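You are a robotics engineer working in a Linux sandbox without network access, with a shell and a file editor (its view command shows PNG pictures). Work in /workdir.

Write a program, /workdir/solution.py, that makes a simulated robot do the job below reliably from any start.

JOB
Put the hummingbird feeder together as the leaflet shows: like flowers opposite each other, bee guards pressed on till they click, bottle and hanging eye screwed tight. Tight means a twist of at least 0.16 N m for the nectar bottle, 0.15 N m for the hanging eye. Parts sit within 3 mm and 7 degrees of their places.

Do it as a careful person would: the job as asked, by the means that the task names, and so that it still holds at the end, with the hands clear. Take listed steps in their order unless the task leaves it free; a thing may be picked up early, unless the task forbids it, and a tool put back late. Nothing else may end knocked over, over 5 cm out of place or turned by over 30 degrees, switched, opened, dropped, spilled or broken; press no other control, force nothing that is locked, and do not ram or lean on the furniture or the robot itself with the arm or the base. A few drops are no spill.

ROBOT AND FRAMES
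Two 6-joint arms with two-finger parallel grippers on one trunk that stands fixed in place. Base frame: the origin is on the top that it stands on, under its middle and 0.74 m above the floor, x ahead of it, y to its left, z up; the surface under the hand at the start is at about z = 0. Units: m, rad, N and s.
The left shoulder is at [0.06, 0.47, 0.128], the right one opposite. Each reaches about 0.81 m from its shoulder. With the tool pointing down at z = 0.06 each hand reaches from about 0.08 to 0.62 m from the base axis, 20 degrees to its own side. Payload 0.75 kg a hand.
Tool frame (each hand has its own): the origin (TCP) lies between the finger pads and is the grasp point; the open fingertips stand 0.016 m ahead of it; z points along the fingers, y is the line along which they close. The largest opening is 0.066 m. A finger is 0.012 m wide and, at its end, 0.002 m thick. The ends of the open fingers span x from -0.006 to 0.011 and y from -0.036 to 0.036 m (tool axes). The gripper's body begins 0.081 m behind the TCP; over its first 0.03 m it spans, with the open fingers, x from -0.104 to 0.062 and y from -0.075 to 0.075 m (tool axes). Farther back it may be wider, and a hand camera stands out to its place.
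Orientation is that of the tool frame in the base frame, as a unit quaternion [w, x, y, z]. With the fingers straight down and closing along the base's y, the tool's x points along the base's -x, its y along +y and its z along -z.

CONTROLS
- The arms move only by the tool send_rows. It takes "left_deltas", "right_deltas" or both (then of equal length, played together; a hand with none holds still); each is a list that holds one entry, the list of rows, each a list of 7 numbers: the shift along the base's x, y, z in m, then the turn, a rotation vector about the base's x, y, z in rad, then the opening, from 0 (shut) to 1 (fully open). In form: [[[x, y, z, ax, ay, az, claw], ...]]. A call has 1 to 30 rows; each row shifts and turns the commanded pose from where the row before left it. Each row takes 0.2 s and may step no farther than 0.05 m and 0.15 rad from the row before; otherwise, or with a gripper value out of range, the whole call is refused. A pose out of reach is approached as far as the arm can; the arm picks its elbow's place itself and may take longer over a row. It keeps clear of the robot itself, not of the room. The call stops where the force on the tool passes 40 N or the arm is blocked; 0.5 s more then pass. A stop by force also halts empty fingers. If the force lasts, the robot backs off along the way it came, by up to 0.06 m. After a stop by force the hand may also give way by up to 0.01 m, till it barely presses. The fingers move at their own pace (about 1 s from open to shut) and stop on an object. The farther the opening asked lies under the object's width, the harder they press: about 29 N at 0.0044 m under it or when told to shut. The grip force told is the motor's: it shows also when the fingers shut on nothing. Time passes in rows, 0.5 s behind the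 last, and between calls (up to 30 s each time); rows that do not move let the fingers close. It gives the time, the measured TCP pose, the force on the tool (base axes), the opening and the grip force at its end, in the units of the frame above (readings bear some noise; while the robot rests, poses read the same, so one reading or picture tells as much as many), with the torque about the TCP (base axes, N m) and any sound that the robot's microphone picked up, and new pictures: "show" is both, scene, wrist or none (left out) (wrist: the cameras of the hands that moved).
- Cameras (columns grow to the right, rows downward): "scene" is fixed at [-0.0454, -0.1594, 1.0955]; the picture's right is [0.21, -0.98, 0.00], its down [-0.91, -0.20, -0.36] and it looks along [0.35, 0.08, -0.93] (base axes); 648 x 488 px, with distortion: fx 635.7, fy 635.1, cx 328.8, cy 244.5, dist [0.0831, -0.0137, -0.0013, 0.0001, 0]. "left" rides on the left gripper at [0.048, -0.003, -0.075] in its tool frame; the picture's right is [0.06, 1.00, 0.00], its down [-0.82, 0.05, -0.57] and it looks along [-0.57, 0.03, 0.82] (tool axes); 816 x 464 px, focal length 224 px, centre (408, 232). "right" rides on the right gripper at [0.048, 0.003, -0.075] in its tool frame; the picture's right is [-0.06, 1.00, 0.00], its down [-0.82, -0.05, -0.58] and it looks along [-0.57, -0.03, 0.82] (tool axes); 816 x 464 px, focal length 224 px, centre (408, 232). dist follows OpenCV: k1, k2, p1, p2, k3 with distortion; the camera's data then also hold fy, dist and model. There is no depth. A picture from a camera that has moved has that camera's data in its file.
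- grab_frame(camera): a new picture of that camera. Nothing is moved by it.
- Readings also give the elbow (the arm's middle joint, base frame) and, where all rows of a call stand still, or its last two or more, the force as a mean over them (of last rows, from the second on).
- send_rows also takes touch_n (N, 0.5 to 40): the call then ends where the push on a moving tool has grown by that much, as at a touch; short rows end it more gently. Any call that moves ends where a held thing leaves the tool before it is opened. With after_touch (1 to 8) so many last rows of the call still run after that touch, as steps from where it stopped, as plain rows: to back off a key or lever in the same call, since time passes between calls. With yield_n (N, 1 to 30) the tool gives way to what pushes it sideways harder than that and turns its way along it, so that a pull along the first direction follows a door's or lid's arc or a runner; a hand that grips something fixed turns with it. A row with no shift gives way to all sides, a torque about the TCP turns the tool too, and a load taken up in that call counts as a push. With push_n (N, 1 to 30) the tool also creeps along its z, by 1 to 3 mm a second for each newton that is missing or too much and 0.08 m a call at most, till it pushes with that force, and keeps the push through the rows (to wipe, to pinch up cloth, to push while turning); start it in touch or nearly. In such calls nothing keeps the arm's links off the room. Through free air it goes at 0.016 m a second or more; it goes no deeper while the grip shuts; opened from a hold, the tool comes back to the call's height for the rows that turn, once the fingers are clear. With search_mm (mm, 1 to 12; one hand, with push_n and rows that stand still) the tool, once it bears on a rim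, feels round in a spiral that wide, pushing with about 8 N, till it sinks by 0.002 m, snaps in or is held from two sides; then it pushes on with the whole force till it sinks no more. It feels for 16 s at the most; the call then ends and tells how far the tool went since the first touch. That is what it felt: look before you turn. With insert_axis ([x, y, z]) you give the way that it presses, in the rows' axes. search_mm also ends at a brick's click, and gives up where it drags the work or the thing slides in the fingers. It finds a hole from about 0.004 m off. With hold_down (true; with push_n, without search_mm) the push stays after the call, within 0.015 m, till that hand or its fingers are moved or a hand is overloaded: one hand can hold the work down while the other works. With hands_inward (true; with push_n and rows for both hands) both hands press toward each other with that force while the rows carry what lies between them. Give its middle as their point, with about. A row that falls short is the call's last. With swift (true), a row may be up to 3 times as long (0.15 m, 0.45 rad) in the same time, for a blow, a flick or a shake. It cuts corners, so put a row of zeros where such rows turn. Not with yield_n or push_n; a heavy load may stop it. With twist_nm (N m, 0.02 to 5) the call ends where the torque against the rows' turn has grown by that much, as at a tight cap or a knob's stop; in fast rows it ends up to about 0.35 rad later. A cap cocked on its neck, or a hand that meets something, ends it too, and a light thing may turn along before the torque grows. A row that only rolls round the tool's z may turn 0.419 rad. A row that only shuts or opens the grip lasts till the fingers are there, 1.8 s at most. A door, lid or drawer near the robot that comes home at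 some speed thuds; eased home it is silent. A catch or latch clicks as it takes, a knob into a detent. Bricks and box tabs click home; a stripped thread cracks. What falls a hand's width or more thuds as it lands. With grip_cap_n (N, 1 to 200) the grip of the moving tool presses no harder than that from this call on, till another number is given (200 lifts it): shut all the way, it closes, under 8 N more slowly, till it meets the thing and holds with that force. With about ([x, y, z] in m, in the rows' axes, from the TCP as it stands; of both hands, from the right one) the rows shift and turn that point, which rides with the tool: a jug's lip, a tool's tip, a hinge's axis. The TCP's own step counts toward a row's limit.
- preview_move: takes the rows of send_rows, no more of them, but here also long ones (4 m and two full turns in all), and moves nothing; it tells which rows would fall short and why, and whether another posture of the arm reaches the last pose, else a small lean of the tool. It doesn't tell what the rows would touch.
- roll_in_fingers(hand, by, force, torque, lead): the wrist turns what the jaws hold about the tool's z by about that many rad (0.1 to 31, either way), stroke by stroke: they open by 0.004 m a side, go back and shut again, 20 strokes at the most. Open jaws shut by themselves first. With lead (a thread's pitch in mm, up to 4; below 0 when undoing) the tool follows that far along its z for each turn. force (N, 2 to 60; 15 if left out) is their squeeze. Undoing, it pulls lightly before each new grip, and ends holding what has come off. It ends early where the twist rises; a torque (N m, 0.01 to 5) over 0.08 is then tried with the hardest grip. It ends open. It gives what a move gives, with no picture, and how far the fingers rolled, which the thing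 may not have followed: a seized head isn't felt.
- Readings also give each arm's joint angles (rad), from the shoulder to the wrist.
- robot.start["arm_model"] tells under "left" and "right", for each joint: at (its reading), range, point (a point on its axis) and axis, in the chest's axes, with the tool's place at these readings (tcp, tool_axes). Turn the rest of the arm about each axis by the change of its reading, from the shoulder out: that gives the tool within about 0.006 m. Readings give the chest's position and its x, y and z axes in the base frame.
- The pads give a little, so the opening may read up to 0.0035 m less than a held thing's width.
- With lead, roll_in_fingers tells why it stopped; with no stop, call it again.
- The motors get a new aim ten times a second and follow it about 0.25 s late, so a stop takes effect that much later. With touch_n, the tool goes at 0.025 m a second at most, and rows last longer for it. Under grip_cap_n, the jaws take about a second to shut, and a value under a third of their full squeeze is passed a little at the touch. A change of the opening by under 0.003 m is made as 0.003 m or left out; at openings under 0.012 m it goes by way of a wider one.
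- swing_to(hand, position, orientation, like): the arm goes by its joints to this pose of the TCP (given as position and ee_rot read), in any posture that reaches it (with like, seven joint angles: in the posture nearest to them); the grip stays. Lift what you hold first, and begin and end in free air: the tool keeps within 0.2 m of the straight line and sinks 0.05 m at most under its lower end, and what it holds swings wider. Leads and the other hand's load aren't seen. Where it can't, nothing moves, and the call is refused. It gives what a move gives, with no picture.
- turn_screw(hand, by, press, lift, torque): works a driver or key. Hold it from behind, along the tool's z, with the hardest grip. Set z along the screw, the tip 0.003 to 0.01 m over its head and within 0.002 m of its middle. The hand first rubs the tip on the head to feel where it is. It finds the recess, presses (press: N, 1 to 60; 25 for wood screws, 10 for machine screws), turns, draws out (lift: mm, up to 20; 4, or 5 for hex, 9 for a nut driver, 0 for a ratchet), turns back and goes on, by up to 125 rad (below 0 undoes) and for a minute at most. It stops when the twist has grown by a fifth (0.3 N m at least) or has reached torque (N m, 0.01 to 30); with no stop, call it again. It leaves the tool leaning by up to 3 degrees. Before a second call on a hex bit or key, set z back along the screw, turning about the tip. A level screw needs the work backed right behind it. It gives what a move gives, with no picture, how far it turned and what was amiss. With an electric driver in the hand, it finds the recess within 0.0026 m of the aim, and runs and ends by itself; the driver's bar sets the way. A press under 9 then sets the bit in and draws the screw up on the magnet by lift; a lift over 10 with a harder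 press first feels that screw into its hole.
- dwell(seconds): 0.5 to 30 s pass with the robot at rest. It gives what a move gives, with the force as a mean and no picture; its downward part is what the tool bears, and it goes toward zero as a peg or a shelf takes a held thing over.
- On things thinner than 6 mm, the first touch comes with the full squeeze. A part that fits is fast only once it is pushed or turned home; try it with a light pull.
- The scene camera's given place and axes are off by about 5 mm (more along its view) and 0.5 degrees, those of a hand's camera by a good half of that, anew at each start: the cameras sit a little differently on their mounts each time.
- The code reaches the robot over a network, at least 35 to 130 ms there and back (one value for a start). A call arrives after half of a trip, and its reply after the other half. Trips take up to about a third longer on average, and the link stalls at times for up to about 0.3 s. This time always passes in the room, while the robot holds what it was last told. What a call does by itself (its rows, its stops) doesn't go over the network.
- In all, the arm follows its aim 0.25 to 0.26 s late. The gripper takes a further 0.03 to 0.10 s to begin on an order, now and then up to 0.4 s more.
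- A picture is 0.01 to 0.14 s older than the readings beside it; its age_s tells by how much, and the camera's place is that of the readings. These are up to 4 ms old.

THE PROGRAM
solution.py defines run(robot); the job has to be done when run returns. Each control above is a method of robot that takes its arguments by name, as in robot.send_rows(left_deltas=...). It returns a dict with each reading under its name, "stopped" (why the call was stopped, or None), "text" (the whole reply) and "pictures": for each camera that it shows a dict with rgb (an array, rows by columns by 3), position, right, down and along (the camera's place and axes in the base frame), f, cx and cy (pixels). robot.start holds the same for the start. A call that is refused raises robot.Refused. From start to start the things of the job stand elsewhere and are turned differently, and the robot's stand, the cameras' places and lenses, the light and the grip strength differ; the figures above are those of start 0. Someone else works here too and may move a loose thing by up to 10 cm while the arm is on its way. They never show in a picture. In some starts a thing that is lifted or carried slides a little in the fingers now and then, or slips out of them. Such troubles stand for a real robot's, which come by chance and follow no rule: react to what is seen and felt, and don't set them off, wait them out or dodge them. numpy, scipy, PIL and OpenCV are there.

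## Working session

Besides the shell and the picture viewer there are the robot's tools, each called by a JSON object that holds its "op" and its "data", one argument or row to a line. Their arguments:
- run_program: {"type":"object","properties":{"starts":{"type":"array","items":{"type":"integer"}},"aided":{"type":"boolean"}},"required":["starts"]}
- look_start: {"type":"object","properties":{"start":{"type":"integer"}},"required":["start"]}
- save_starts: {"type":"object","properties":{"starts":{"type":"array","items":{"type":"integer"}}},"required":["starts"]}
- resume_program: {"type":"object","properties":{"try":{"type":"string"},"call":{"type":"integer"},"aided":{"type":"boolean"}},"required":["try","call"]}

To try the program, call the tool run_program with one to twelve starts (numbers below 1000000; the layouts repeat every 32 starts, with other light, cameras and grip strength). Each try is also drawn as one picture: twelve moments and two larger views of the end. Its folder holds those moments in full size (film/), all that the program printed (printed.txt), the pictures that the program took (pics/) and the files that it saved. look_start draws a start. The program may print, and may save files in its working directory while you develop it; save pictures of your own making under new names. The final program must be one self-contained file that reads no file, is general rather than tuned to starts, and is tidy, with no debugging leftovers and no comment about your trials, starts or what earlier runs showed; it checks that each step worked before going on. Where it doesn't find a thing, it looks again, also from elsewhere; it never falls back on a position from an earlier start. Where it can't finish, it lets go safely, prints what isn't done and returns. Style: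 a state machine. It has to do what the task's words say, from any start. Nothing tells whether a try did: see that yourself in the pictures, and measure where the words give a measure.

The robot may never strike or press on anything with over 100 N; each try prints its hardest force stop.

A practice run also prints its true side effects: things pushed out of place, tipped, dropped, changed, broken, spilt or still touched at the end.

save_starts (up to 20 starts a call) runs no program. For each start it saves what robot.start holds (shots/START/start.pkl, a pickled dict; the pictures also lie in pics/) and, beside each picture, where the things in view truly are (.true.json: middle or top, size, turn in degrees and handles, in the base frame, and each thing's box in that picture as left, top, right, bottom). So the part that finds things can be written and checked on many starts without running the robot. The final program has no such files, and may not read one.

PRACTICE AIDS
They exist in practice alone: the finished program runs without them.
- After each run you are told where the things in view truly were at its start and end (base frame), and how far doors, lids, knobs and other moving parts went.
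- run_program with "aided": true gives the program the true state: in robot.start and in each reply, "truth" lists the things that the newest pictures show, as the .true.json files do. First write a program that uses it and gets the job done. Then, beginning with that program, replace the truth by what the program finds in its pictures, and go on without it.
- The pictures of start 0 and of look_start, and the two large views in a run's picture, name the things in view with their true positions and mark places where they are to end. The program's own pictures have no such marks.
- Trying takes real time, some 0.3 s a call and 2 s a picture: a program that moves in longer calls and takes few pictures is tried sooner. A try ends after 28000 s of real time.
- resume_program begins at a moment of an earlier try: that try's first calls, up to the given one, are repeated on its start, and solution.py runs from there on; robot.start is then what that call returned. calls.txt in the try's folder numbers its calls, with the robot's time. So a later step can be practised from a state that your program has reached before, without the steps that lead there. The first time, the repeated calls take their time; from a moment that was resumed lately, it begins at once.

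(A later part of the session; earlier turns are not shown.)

View /workdir/tmp/sheet0.png

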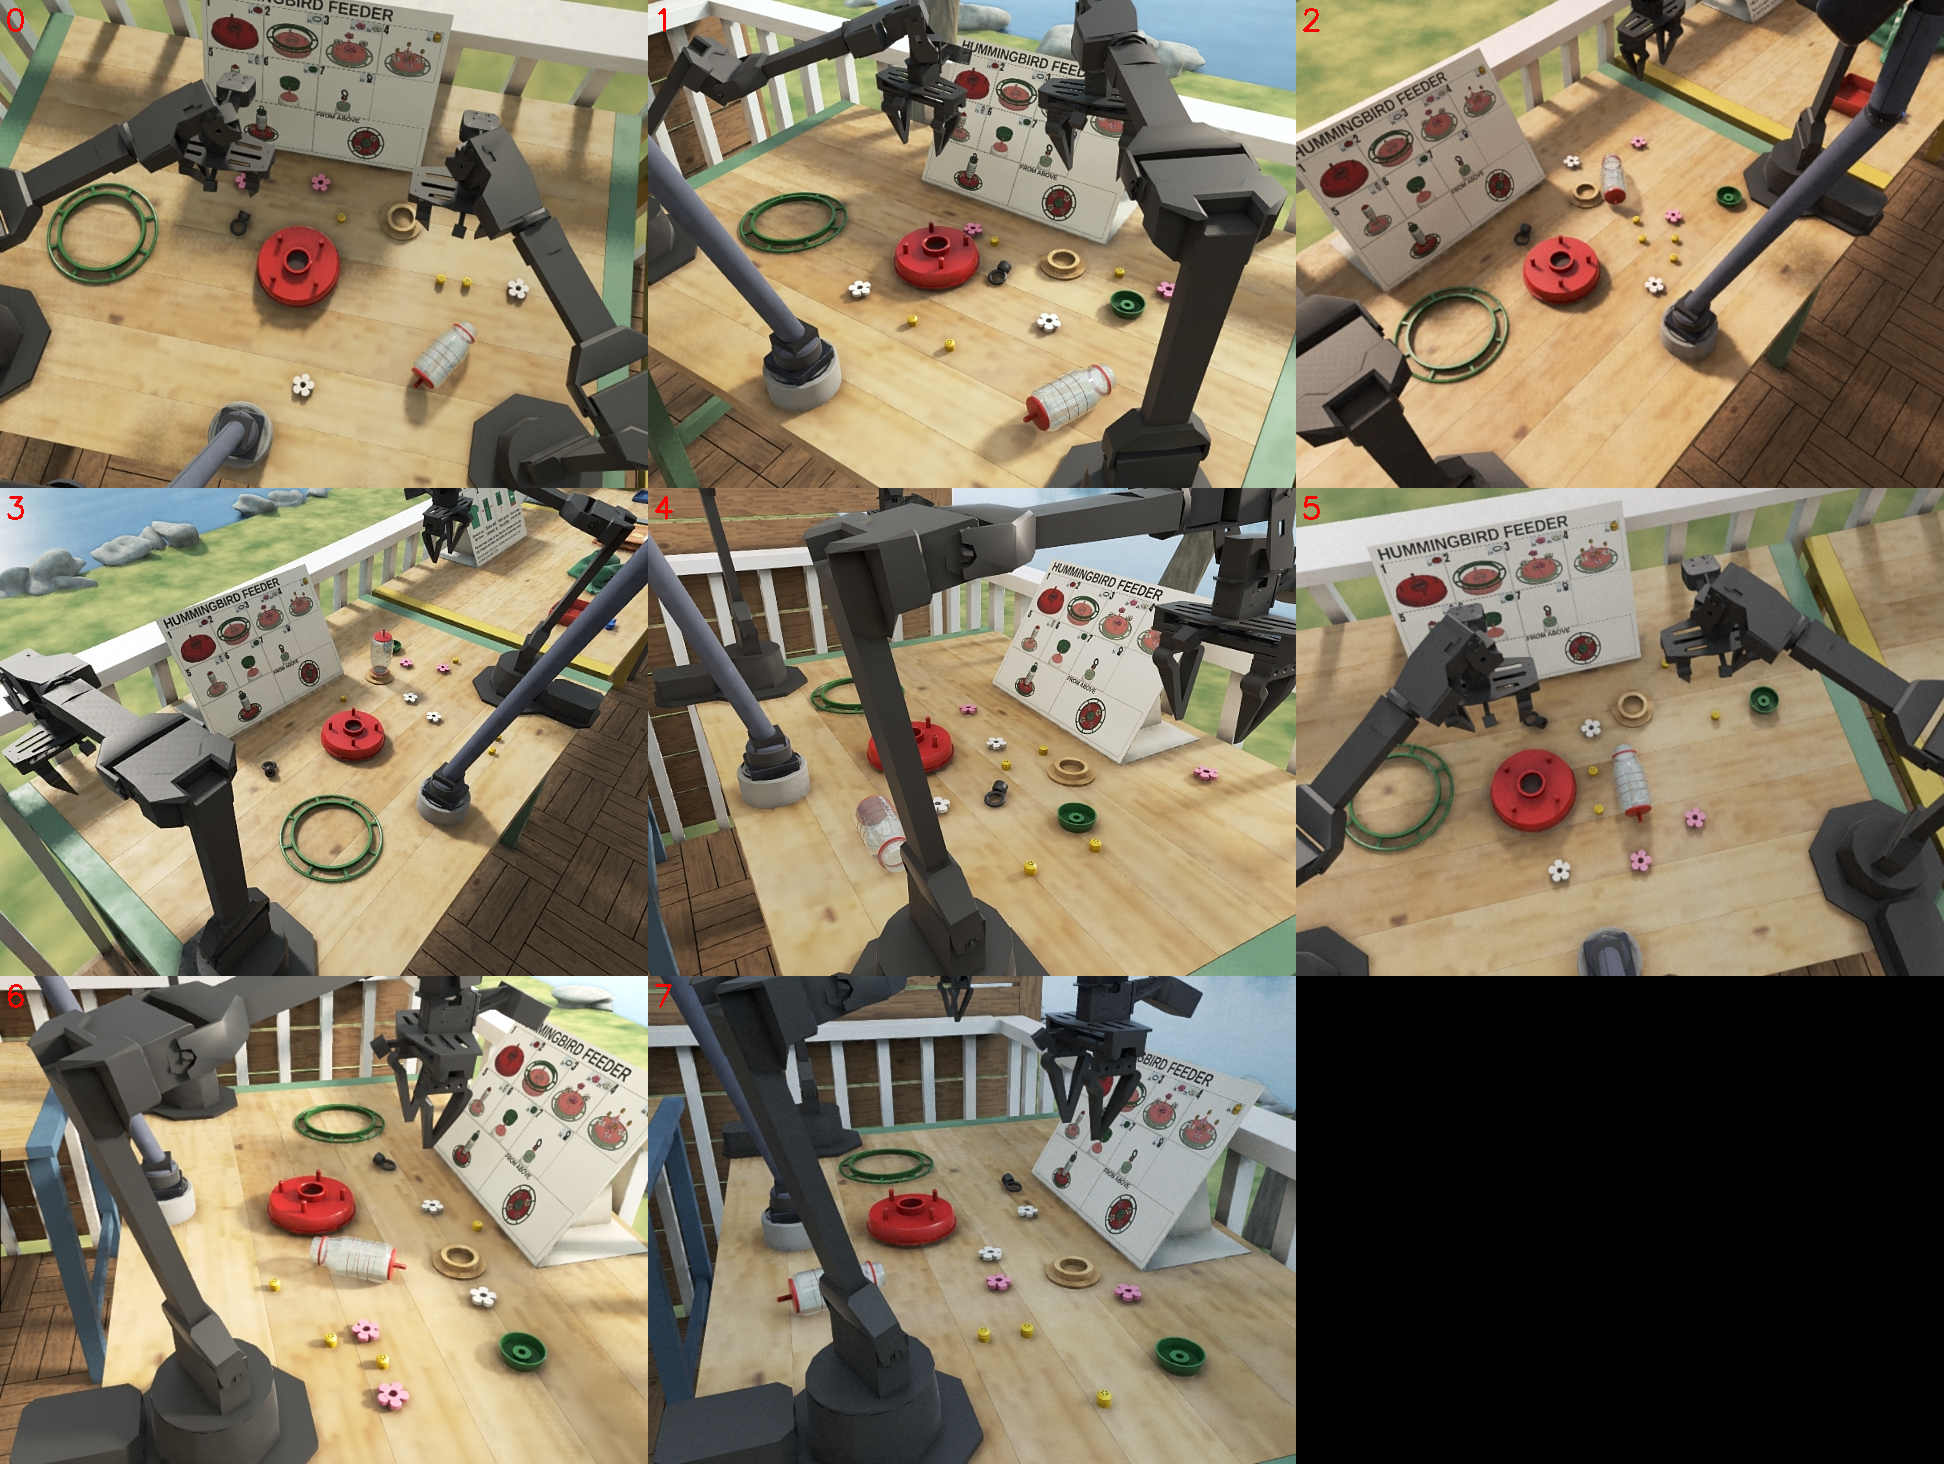

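View /workdir/tmp/sheet1.png

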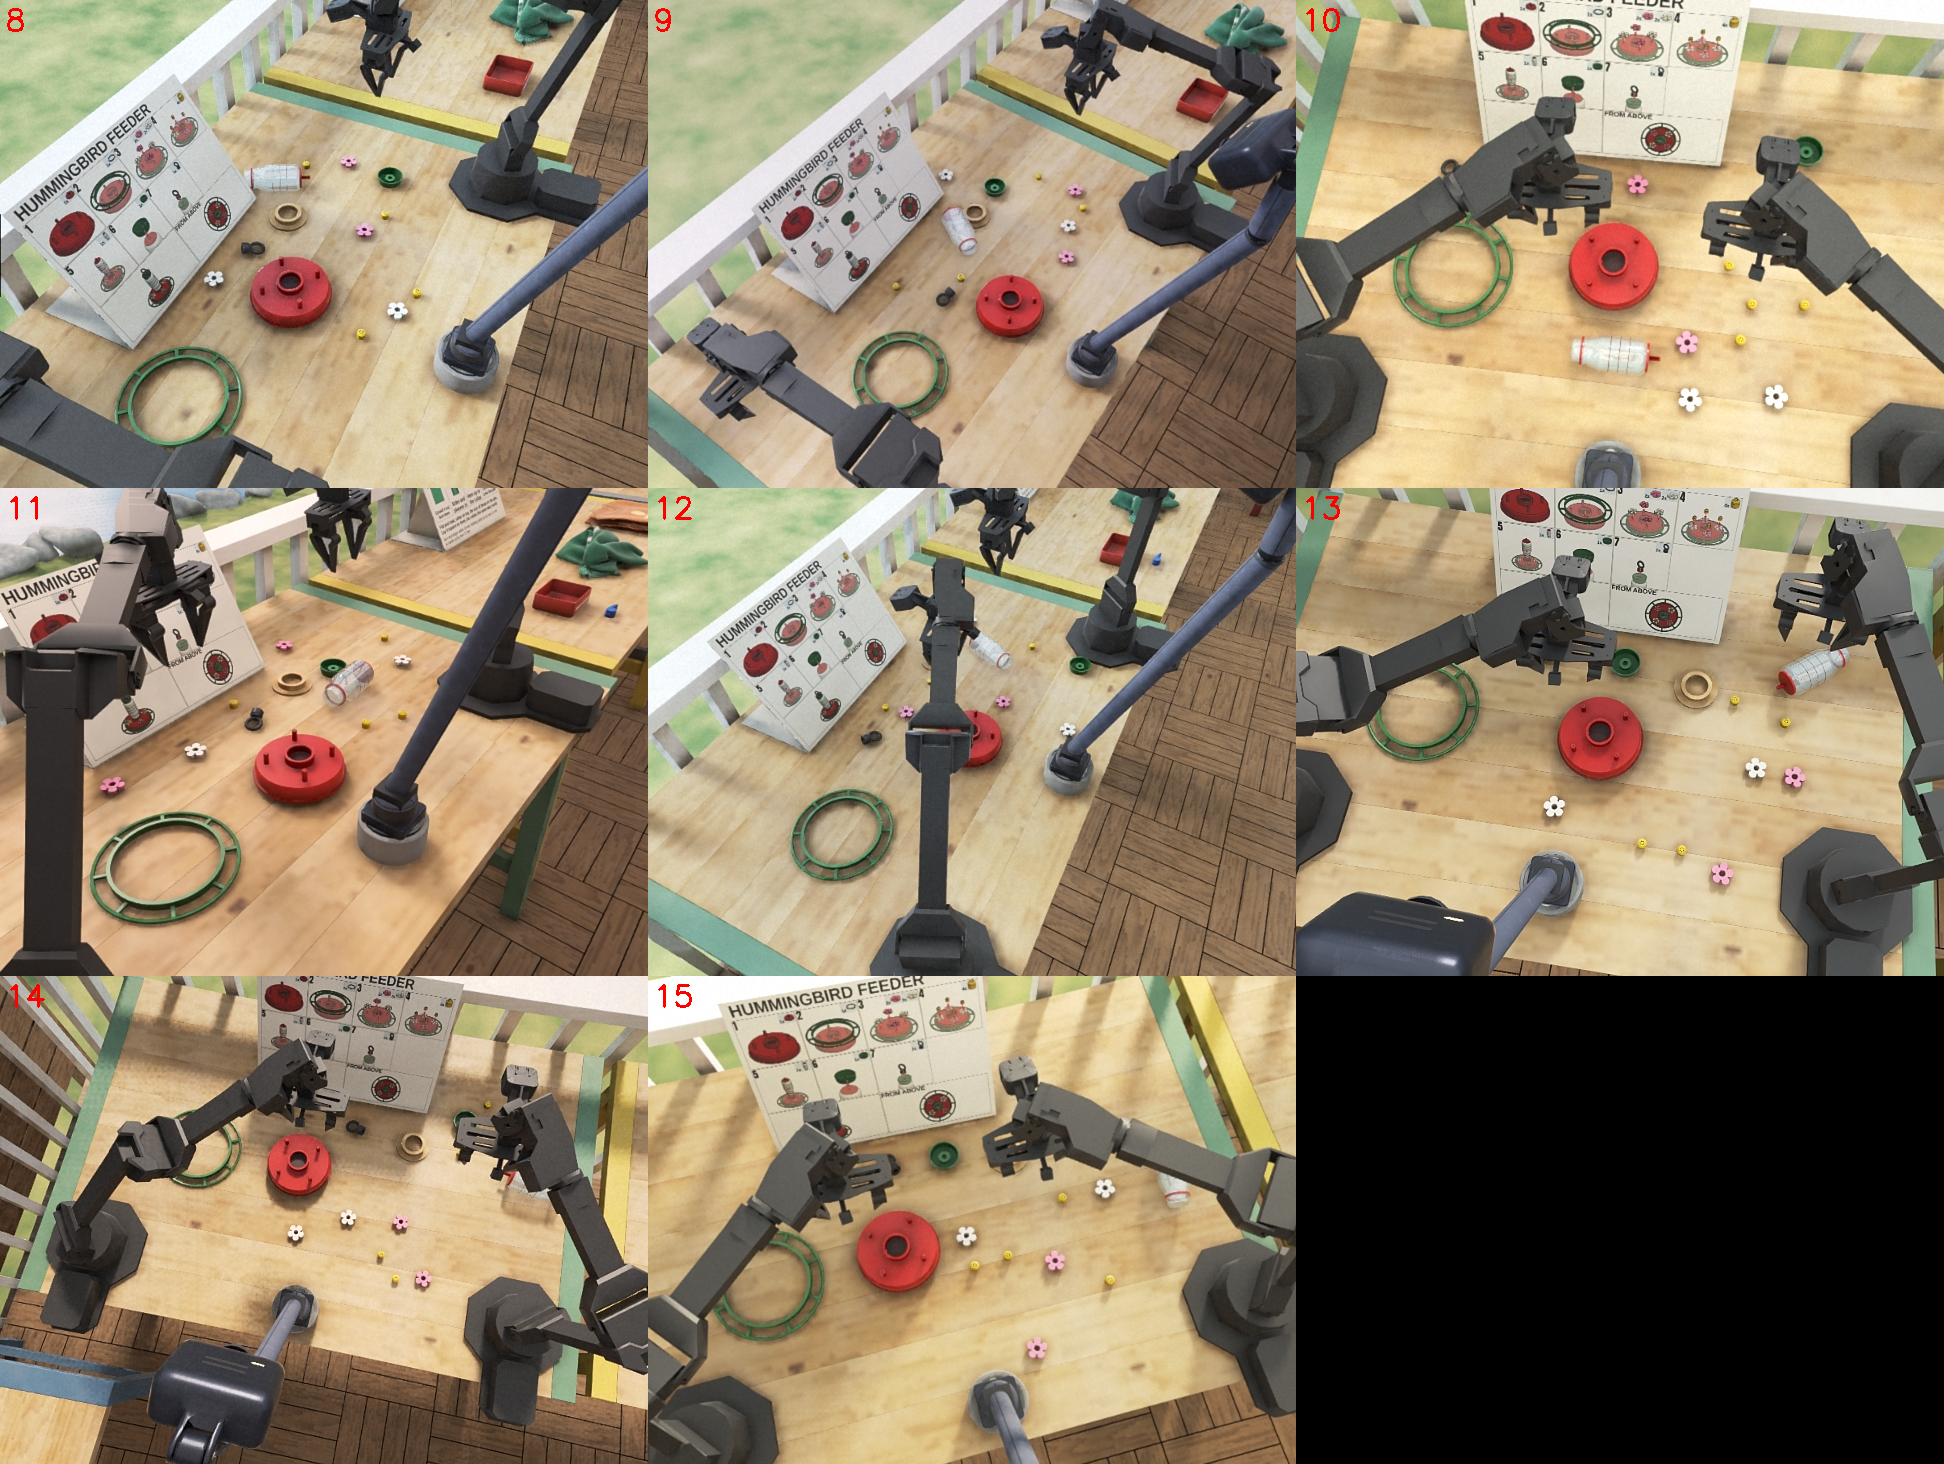

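```bash
cd /workdir; cat > tmp/lay.py <<'E'
import pickle, json, numpy as np
from collections import defaultdict
A=defaultdict(list)
for s in range(32):
    t=json.load(open(f'shots/{s}/pics/000_scene.true.json'))['things']
    for o in t: A[o['name']].append((s,o))
for n,l in A.items():
    c=np.array([o['centre'] for s,o in l]); 
    print(n,len(l),'min',c.min(0),'max',c.max(0),'sizes',set(tuple(o['size']) for s,o in l),'tilt',set(o['tilt'] for s,o in l), set(tuple(o['foot_top_z']) for s,o in l))
for n in ['feeder base','perch ring','nectar bottle','hanging eye','ant moat','bottle holder','leaflet']:
    print(n,[(s,*o['centre'][:2],o['yaw']) for s,o in A[n]])
E
python3 tmp/lay.py
```

```text
feeder base 32 min [ 0.173 -0.162  0.028] max [0.384 0.103 0.028] sizes {(0.152, 0.152, 0.055)} tilt {0} {(0.0, 0.055)}
perch ring 32 min [0.123 0.197 0.006] max [0.396 0.42  0.006] sizes {(0.2, 0.2, 0.012)} tilt {0} {(0.0, 0.012)}
white flower 64 min [ 0.041 -0.493  0.006] max [0.573 0.178 0.006] sizes {(0.035, 0.036, 0.012)} tilt {0} {(0.0, 0.012)}
pink flower 64 min [ 0.059 -0.468  0.006] max [0.62  0.188 0.006] sizes {(0.035, 0.036, 0.012)} tilt {0} {(0.0, 0.012)}
ant moat 32 min [ 0.089 -0.46   0.009] max [0.586 0.06  0.009] sizes {(0.056, 0.056, 0.017)} tilt {0} {(0.0, 0.017)}
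bee guard 127 min [-0.004 -0.517  0.007] max [0.571 0.087 0.007] sizes {(0.016, 0.016, 0.014)} tilt {0} {(0.0, 0.015)}
nectar bottle 32 min [ 0.039 -0.469  0.029] max [0.513 0.01  0.076] sizes {(0.058, 0.058, 0.141)} tilt {0, 91, 94} {(-0.008, 0.066), (0.005, 0.146), (-0.003, 0.065), (-0.001, 0.059), (-0.013, 0.071), (-0.011, 0.069), (-0.009, 0.067)}
hanging eye 32 min [ 0.157 -0.195  0.008] max [0.473 0.335 0.008] sizes {(0.036, 0.023, 0.048)} tilt {104} {(-0.009, 0.025), (-0.01, 0.026)}
bottle holder 32 min [ 0.368 -0.287  0.009] max [ 0.436 -0.14   0.009] sizes {(0.08, 0.08, 0.017)} tilt {0} {(0.0, 0.017)}
leaflet 22 min [ 0.569 -0.065  0.133] max [0.636 0.082 0.133] sizes {(0.42, 0.193, 0.265)} tilt {0} {(0.0, 0.265)}
feeder base [(0, 0.303, -0.023, 95.0), (1, 0.32, 0.0, -90.0), (2, 0.27, 0.05, -90.0), (3, 0.262, -0.038, 84.0), (4, 0.228, -0.002, 73.0), (5, 0.312, 0.069, -89.0), (6, 0.243, -0.053, 110.0), (7, 0.187, -0.019, 73.0), (8, 0.332, -0.009, -89.0), (9, 0.214, -0.017, -103.0), (10, 0.327, 0.033, -85.0), (11, 0.196, -0.032, -87.0), (12, 0.232, 0.013, 57.0), (13, 0.26, -0.034, 87.0), (14, 0.33, 0.065, -2.0), (15, 0.299, 0.103, 7.0), (16, 0.25, 0.001, -1.0), (17, 0.175, 0.037, 147.0), (18, 0.292, 0.022, -178.0), (19, 0.18, -0.024, 80.0), (20, 0.233, 0.064, -157.0), (21, 0.32, -0.05, -90.0), (22, 0.315, 0.017, -89.0), (23, 0.221, 0.075, -9.0), (24, 0.213, 0.041, -138.0), (25, 0.173, -0.162, -177.0), (26, 0.295, 0.018, 1.0), (27, 0.208, -0.082, 160.0), (28, 0.285, -0.036, -75.0), (29, 0.336, -0.014, -85.0), (30, 0.199, 0.072, -101.0), (31, 0.384, 0.023, 94.0)]
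perch ring [(0, 0.296, 0.344, -104.0), (1, 0.279, 0.307, 16.0), (2, 0.326, 0.274, -106.0), (3, 0.123, 0.201, -166.0), (4, 0.238, 0.302, 68.0), (5, 0.36, 0.307, -23.0), (6, 0.374, 0.291, -71.0), (7, 0.194, 0.284, 74.0), (8, 0.396, 0.254, 173.0), (9, 0.312, 0.245, -77.0), (10, 0.294, 0.301, -5.0), (11, 0.221, 0.224, 54.0), (12, 0.353, 0.331, -106.0), (13, 0.272, 0.291, 58.0), (14, 0.329, 0.309, -22.0), (15, 0.303, 0.342, -75.0), (16, 0.285, 0.314, -14.0), (17, 0.281, 0.362, 34.0), (18, 0.244, 0.341, -97.0), (19, 0.283, 0.261, -101.0), (20, 0.294, 0.333, -99.0), (21, 0.297, 0.197, 72.0), (22, 0.285, 0.28, 141.0), (23, 0.332, 0.349, 91.0), (24, 0.313, 0.42, -120.0), (25, 0.349, 0.341, -131.0), (26, 0.305, 0.282, 102.0), (27, 0.237, 0.299, -19.0), (28, 0.287, 0.302, -119.0), (29, 0.386, 0.304, 13.0), (30, 0.379, 0.37, -93.0), (31, 0.27, 0.349, -107.0)]
nectar bottle [(0, 0.192, -0.298, 150.0), (1, 0.155, -0.335, 155.0), (2, 0.352, -0.194, 135.0), (3, 0.368, -0.287, -78.0), (4, 0.095, -0.215, 86.0), (5, 0.277, -0.1, -180.0), (6, 0.279, -0.231, -30.0), (7, 0.039, -0.219, -170.0), (8, 0.499, -0.264, -152.0), (9, 0.429, -0.119, -31.0), (10, 0.18, 0.01, -90.0), (11, 0.274, -0.283, -86.0), (12, 0.318, -0.263, -21.0), (13, 0.438, -0.387, 128.0), (14, 0.383, -0.469, 76.0), (15, 0.318, -0.422, -12.0), (16, 0.34, -0.236, -165.0), (17, 0.468, -0.341, -67.0), (18, 0.11, -0.166, 147.0), (19, 0.34, -0.23, -69.0), (20, 0.314, -0.21, -124.0), (21, 0.332, -0.325, -112.0), (22, 0.349, -0.189, 112.0), (23, 0.375, -0.415, 18.0), (24, 0.433, -0.032, 22.0), (25, 0.468, -0.348, -102.0), (26, 0.277, -0.165, 6.0), (27, 0.464, -0.089, 64.0), (28, 0.513, -0.407, -137.0), (29, 0.253, -0.417, -171.0), (30, 0.467, -0.068, 66.0), (31, 0.327, -0.183, 20.0)]
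hanging eye [(0, 0.362, 0.102, -105.0), (1, 0.346, -0.113, -90.0), (2, 0.397, 0.037, -154.0), (3, 0.34, 0.158, 52.0), (4, 0.286, -0.195, -51.0), (5, 0.45, 0.047, 139.0), (6, 0.415, 0.079, 36.0), (7, 0.409, 0.095, 9.0), (8, 0.452, -0.079, -51.0), (9, 0.348, 0.047, 171.0), (10, 0.47, 0.335, 161.0), (11, 0.352, -0.095, -153.0), (12, 0.436, 0.105, -25.0), (13, 0.404, 0.101, -172.0), (14, 0.452, -0.045, 159.0), (15, 0.473, 0.083, 114.0), (16, 0.445, 0.014, -18.0), (17, 0.406, 0.022, -4.0), (18, 0.173, -0.103, -1.0), (19, 0.454, -0.085, -104.0), (20, 0.399, 0.126, 23.0), (21, 0.327, -0.163, 8.0), (22, 0.192, 0.1, -86.0), (23, 0.359, -0.011, -82.0), (24, 0.441, 0.115, 68.0), (25, 0.355, 0.016, 48.0), (26, 0.469, -0.002, -13.0), (27, 0.439, 0.056, -71.0), (28, 0.427, 0.028, -33.0), (29, 0.332, 0.128, 49.0), (30, 0.157, -0.112, 131.0), (31, 0.406, 0.142, 75.0)]
ant moat [(0, 0.531, -0.397, -66.0), (1, 0.391, -0.326, 92.0), (2, 0.14, -0.335, -67.0), (3, 0.423, -0.421, -88.0), (4, 0.356, -0.301, -92.0), (5, 0.391, -0.383, 145.0), (6, 0.436, -0.434, -65.0), (7, 0.42, -0.46, 129.0), (8, 0.285, -0.389, -4.0), (9, 0.443, -0.289, -85.0), (10, 0.575, -0.279, -132.0), (11, 0.352, -0.334, 87.0), (12, 0.089, -0.333, -91.0), (13, 0.412, -0.055, -73.0), (14, 0.514, -0.302, 101.0), (15, 0.458, -0.022, 178.0), (16, 0.326, -0.165, 60.0), (17, 0.132, -0.167, 155.0), (18, 0.46, -0.238, -86.0), (19, 0.387, 0.06, 116.0), (20, 0.581, -0.286, 122.0), (21, 0.221, -0.313, 175.0), (22, 0.407, -0.452, -117.0), (23, 0.343, -0.304, -127.0), (24, 0.586, -0.295, -125.0), (25, 0.14, -0.342, -34.0), (26, 0.537, -0.287, 19.0), (27, 0.473, -0.277, 88.0), (28, 0.35, -0.448, 28.0), (29, 0.106, -0.067, 84.0), (30, 0.278, -0.202, 30.0), (31, 0.388, -0.419, -138.0)]
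bottle holder [(0, 0.435, -0.19, -90.0), (1, 0.435, -0.19, -90.0), (2, 0.385, -0.14, -90.0), (3, 0.368, -0.287, -78.0), (4, 0.435, -0.19, -90.0), (5, 0.435, -0.14, -90.0), (6, 0.435, -0.24, -90.0), (7, 0.385, -0.24, -90.0), (8, 0.435, -0.19, -90.0), (9, 0.435, -0.19, -90.0), (10, 0.435, -0.19, -90.0), (11, 0.385, -0.24, -90.0), (12, 0.435, -0.19, -90.0), (13, 0.385, -0.19, -90.0), (14, 0.435, -0.19, -90.0), (15, 0.435, -0.14, -90.0), (16, 0.423, -0.198, -90.0), (17, 0.435, -0.19, -90.0), (18, 0.385, -0.14, -90.0), (19, 0.435, -0.19, -90.0), (20, 0.435, -0.14, -90.0), (21, 0.436, -0.24, -90.0), (22, 0.435, -0.19, -90.0), (23, 0.435, -0.14, -90.0), (24, 0.435, -0.14, -90.0), (25, 0.435, -0.19, -90.0), (26, 0.435, -0.19, -90.0), (27, 0.435, -0.19, -90.0), (28, 0.385, -0.24, -90.0), (29, 0.435, -0.19, -90.0), (30, 0.435, -0.19, -90.0), (31, 0.435, -0.19, -90.0)]
leaflet [(0, 0.629, 0.007, -89.0), (1, 0.625, -0.019, -90.0), (5, 0.631, 0.03, -89.0), (10, 0.623, 0.082, -88.0), (11, 0.569, -0.05, -90.0), (12, 0.636, -0.005, -90.0), (13, 0.575, -0.011, -90.0), (14, 0.619, 0.0, -90.0), (15, 0.625, 0.064, -93.0), (17, 0.608, 0.038, -87.0), (18, 0.583, 0.034, -90.0), (19, 0.621, -0.028, -91.0), (20, 0.606, -0.004, -86.0), (21, 0.6, -0.056, -93.0), (22, 0.625, 0.031, -88.0), (23, 0.616, -0.065, -96.0), (24, 0.625, 0.058, -89.0), (25, 0.622, -0.03, -93.0), (26, 0.629, -0.013, -89.0), (29, 0.635, 0.001, -89.0), (30, 0.622, -0.038, -90.0), (31, 0.625, 0.024, -92.0)]
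```

View /workdir/tmp/sheet2.png

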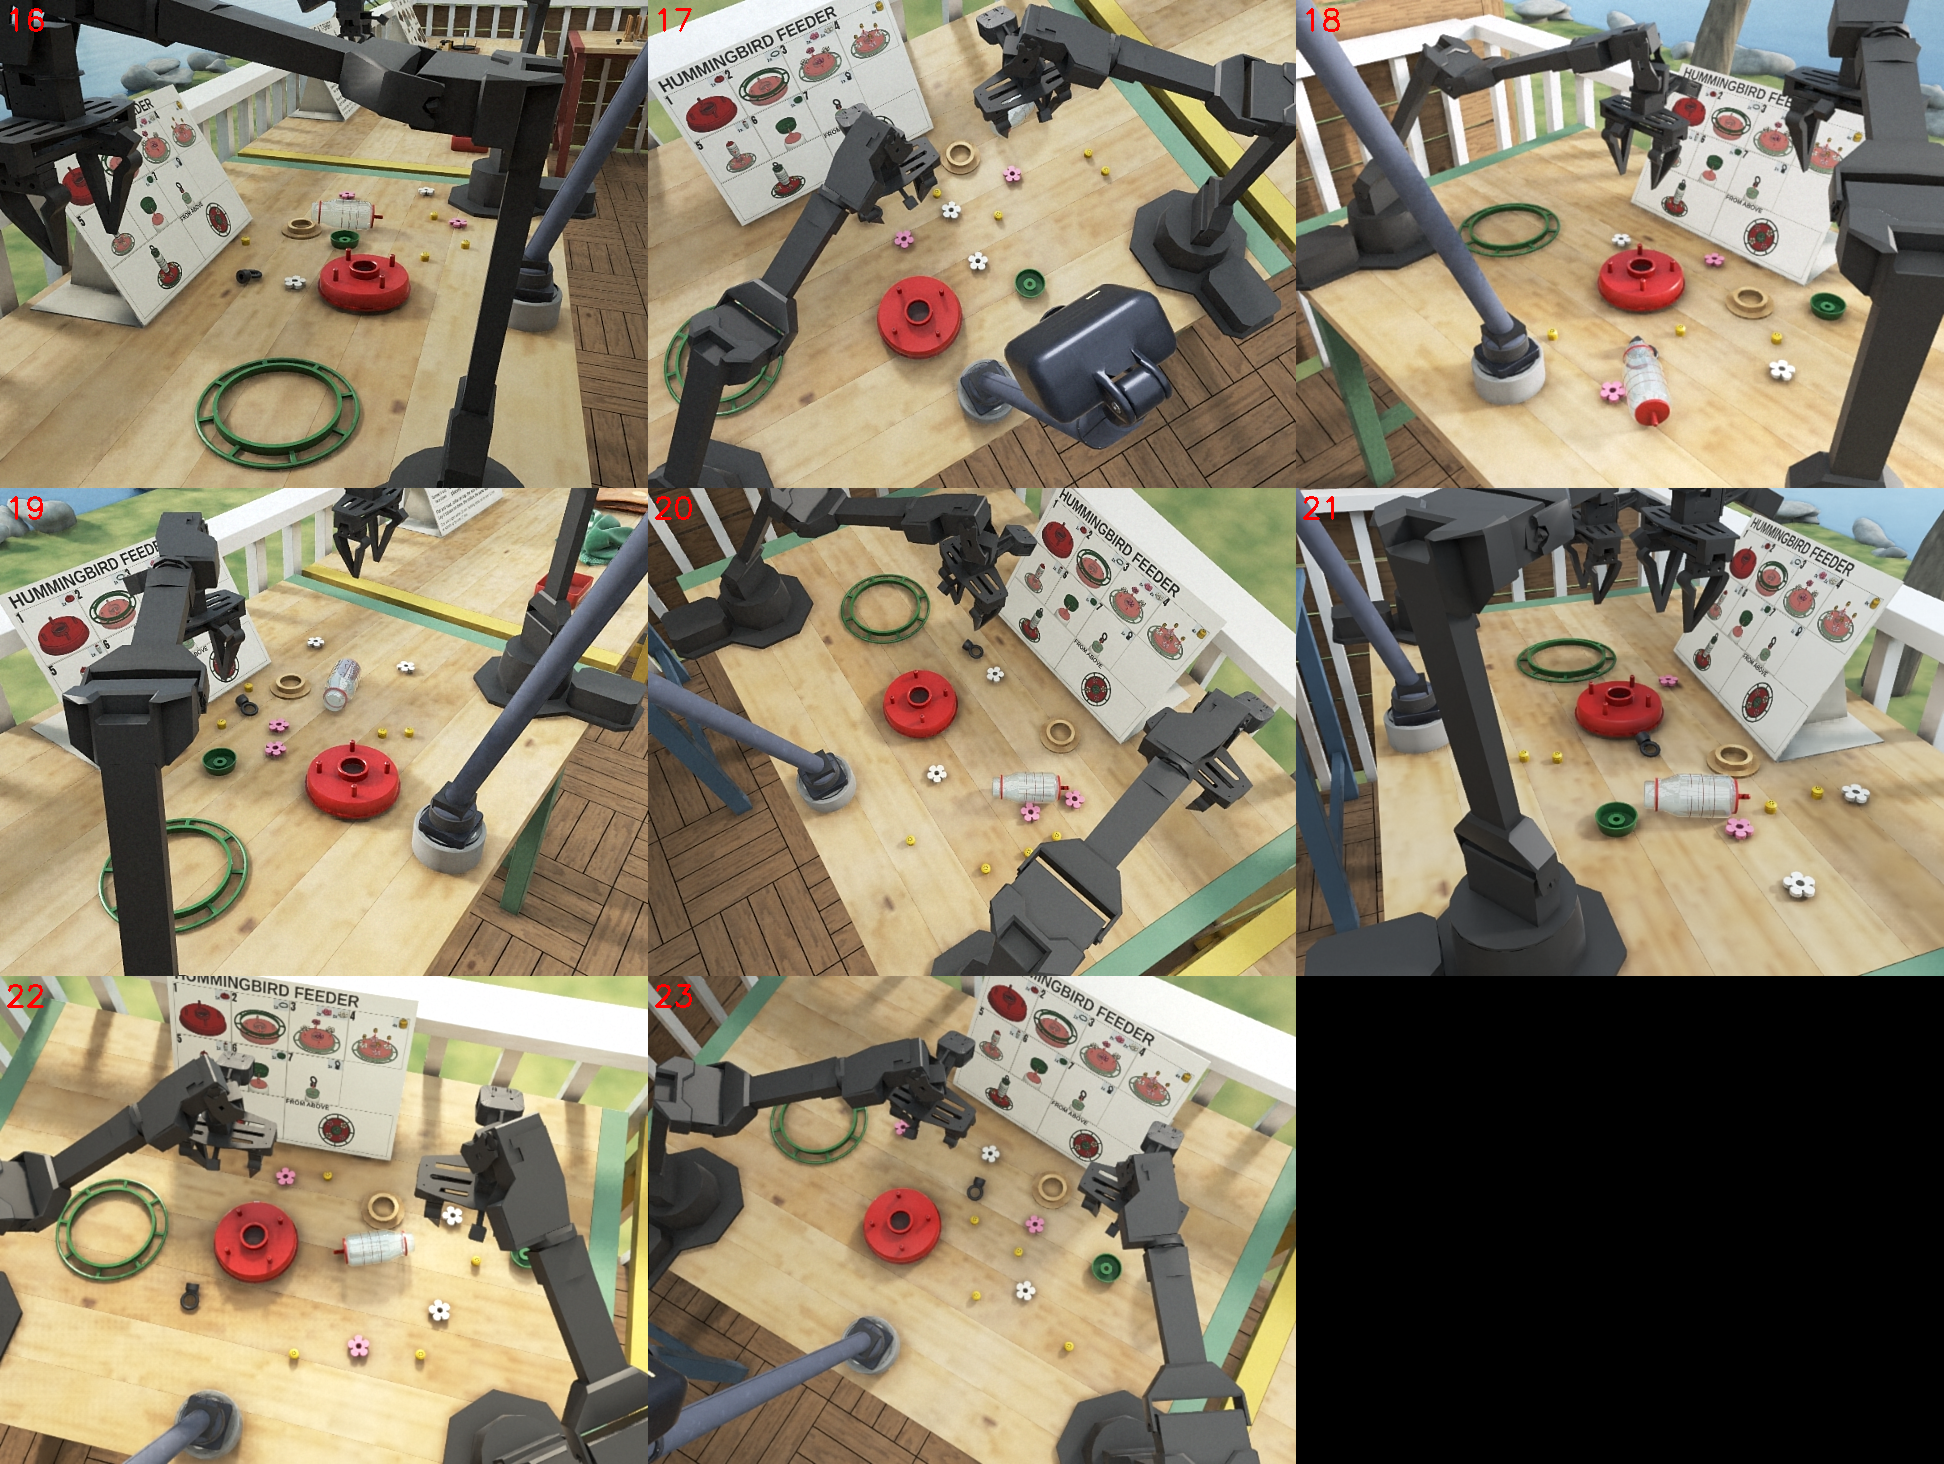

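View /workdir/tmp/sheet3.png

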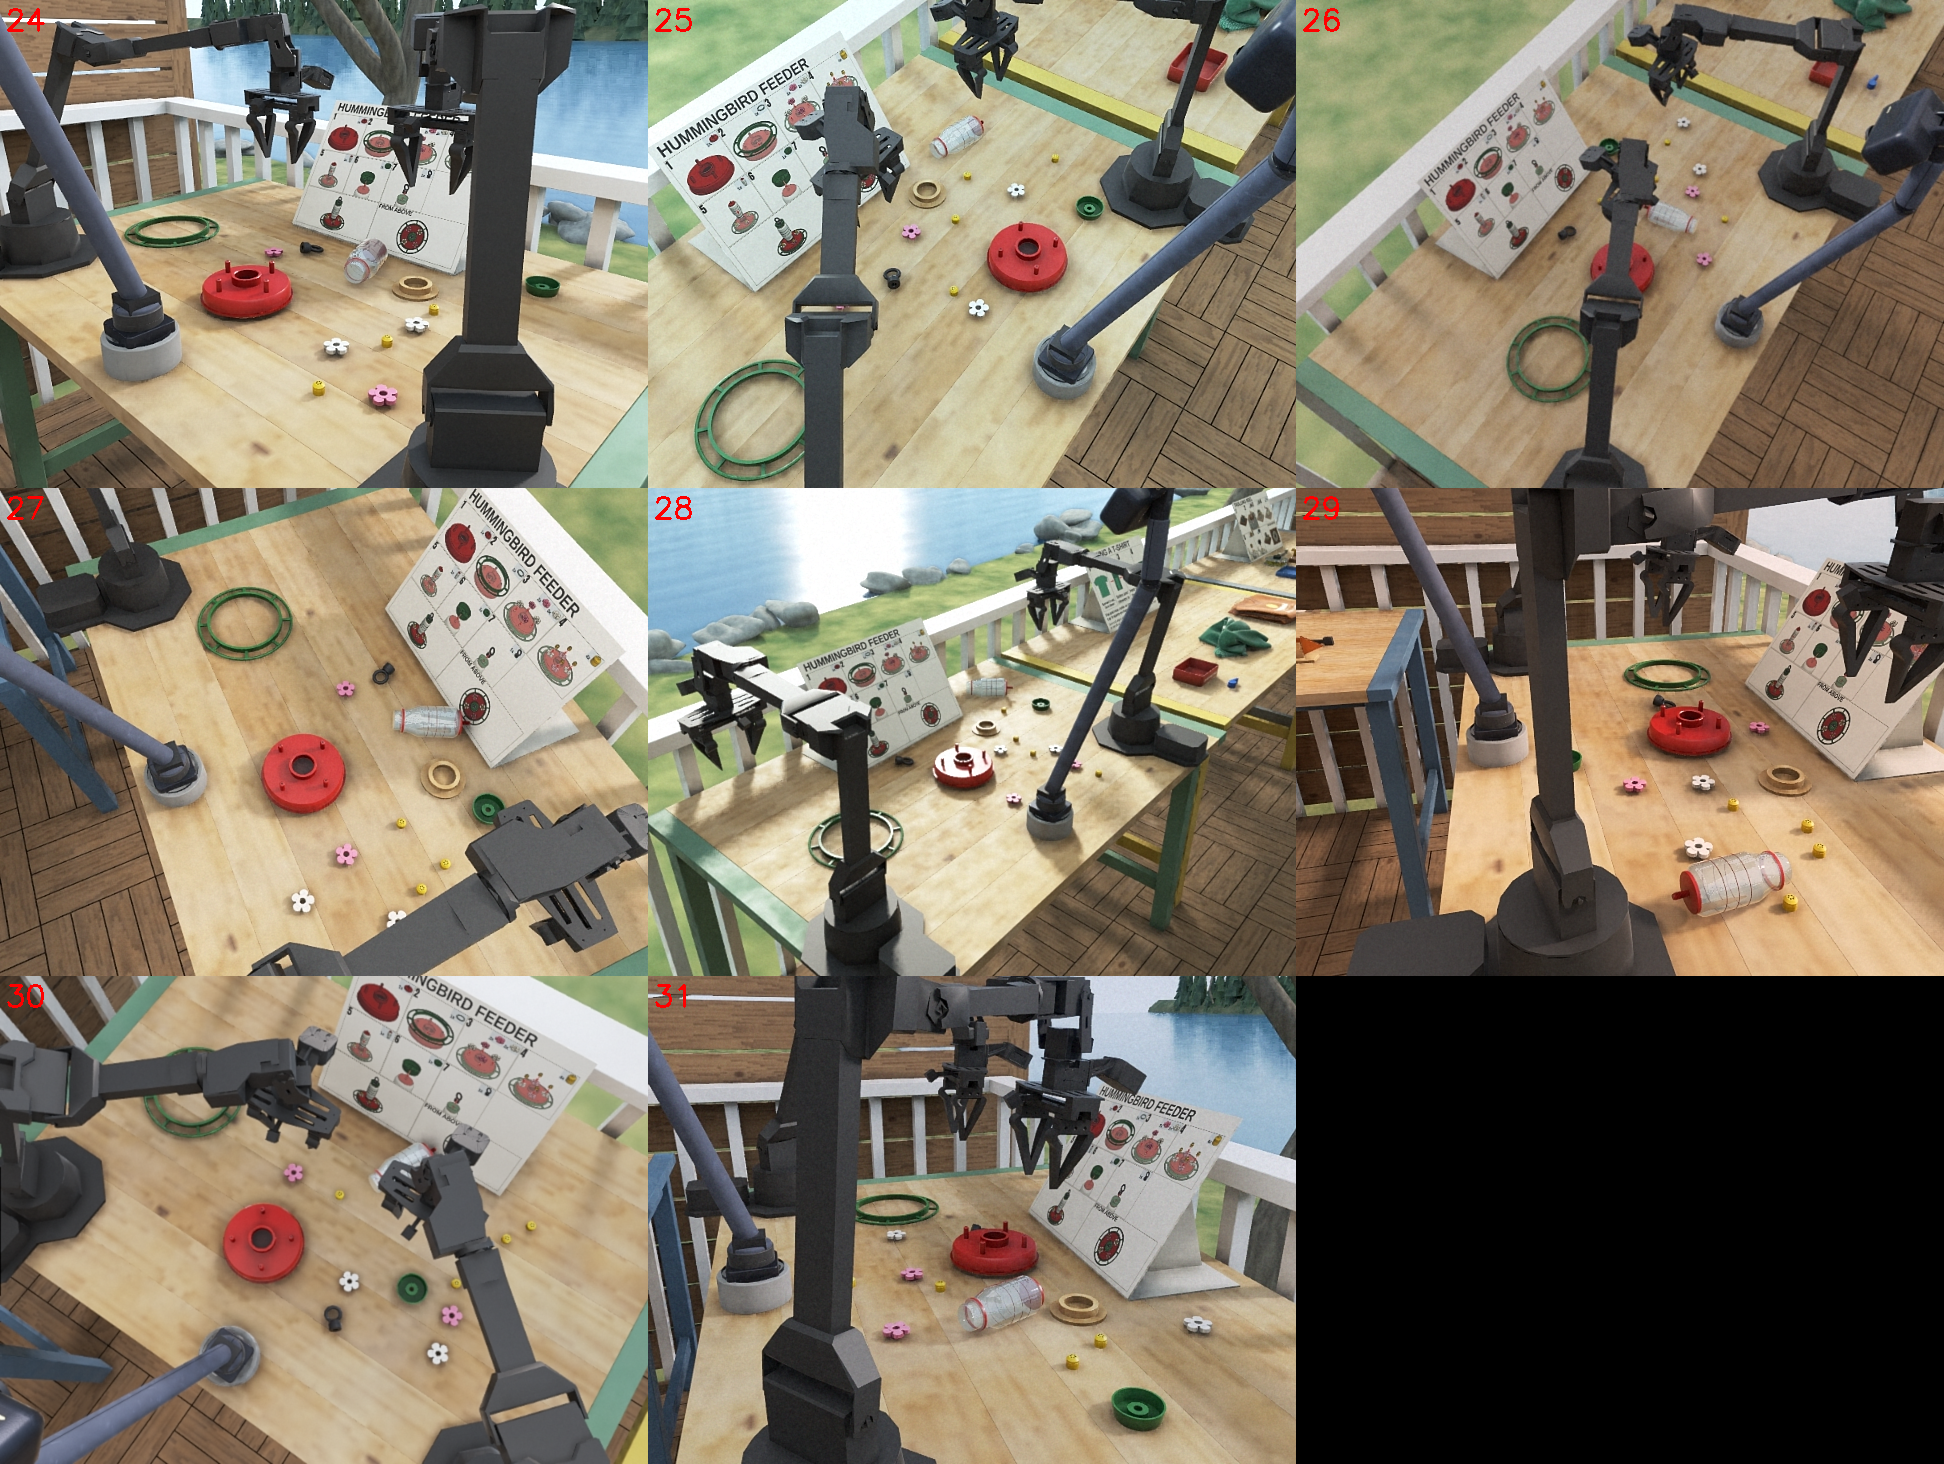

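```bash
cd /workdir; mkdir -p dev; cat > dev/xlib.py <<'E'
import numpy as np, math, pickle, json
from scipy.spatial.transform import Rotation as Rot
np.set_printoptions(precision=4, suppress=True, linewidth=200)
def q2R(q): return Rot.from_quat([q[1],q[2],q[3],q[0]]).as_matrix()
def R2q(R):
    x,y,z,w=Rot.from_matrix(R).as_quat(); return [w,x,y,z]
def rv(v): return Rot.from_rotvec(v).as_matrix()
def Rz(a): return rv([0,0,a])
DOWN=np.diag([-1.,1,-1])
def down(yaw=0,pitch=0): return Rz(yaw)@rv([0,-pitch,0])@DOWN
class X:
    def __init__(s,robot):
        s.r=robot; s.last=robot.start; s.op={'left':1.,'right':1.}; s.log=[]
        s.cmd={h:(s.p(h),s.R(h)) for h in ('left','right')}
    def p(s,h): return np.array(s.last[h+'_position'])
    def R(s,h): return q2R(s.last[h+'_ee_rot'])
    def keep(s,r):
        s.last=r
        s.log.append(r)
        return r
    def say(s,h,tag=''):
        r=s.last
        e=Rot.from_matrix(s.R(h)@s.cmd[h][1].T).as_rotvec()
        print(tag,h,'t',r['t'],'p',s.p(h),'err',(s.p(h)-s.cmd[h][0])*1000,'rerr',np.degrees(e).round(2),'F',r[h+'_wrist_force'],'T',r[h+'_ft_torque'],'w',r[h+'_gripper_width'],'g',r[h+'_grip_force'],'stop',r['stopped'],'q',r[h+'_joint angles'])
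    def go(s,h,p=None,R=None,op=None,step=0.04,hold=0,rel=False,**kw):
        p0,R0=s.cmd[h]
        p=p0 if p is None else np.array(p,float); R=R0 if R is None else R
        if op is not None: s.op[h]=op
        w=Rot.from_matrix(R@R0.T).as_rotvec(); d=p-p0
        n=max(1,int(math.ceil(max(np.linalg.norm(d)/step,np.linalg.norm(w)/0.14))))
        rows=[[*(d/n),*(w/n),s.op[h]]]*n+[[0,0,0,0,0,0,s.op[h]]]*hold
        while rows:
            k=dict(kw)
            if len(rows)>30: k.pop('show',None)
            r=s.keep(s.r.send_rows(**{h+'_deltas':[[list(map(float,x)) for x in rows[:30]]]},**k)); rows=rows[30:]
        s.cmd[h]=(p,R)
        return r
    def dump(s,name='log.pkl'):
        pickle.dump(s.log,open(name,'wb'))
def truth(r,name): return [o for o in r['truth'] if o['name']==name] if not isinstance(r['truth'],dict) else r['truth']
E
cat > dev/e1.py <<'E'
def run(robot):
    x=X(robot)
    print(type(robot.start['truth']), str(robot.start['truth'])[:600])
    print([a for a in dir(robot) if not a.startswith('_')])
    x.go('left',[0.3,0.35,0.25]); x.say('left')
    h='right'
    for y in (-0.1,0.0,0.1):
        for z,xx in ((0.23,0.53),(0.13,0.47)):
            r=x.go(h,[xx,y,z],down(0,0.5),hold=2,show='wrist'); x.say(h)
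    print(r['text']); print(r.keys()); print(str(r['truth'])[:500])
    x.go(h,[0.3,-0.02,0.2],down(0,0),hold=2,show='wrist'); x.say(h)
    for i in range(3):
        x.go(h,hold=2); x.say(h)
    x.go(h,[0.3,-0.02,0.1],down(0,0),hold=2,show='wrist'); x.say(h)
    x.go(h,[0.33,-0.02,0.09],down(0,0),hold=2,show='wrist'); x.say(h)
    x.go(h,[0.37,0.1,0.1],down(0,0),hold=2); x.say(h)
    x.go(h,[0.38,0.1,0.035],down(0,0),hold=2,show='wrist'); x.say(h)
    x.go(h,[0.38,0.1,0.13],down(0,0),hold=2); x.say(h)
    x.go(h,[0.35,-0.3,0.1],down(0,0),hold=2); x.say(h)
    x.go(h,[0.35,-0.3,0.035],down(0,0),hold=2,show='wrist'); x.say(h)
    x.go(h,[0.35,-0.41,0.035],down(0,0),hold=2,show='wrist'); x.say(h)
    x.go(h,[0.53,-0.397,0.045],down(0,0),hold=2,show='wrist'); x.say(h)
    x.go(h,[0.44,-0.19,0.045],down(0,0),hold=2,show='wrist'); x.say(h)
    x.go(h,[0.4,-0.25,0.12],down(0,0),hold=2); x.say(h)
    x.go(h,[0.24,-0.3,0.1],down(0,0),hold=2,show='both'); x.say(h)
    x.go('left',[0.32,0.344,0.08],hold=2,show='wrist'); x.say('left')
    x.dump()
E
cat dev/xlib.py dev/e1.py > solution.py
```

```text
(no output)
```

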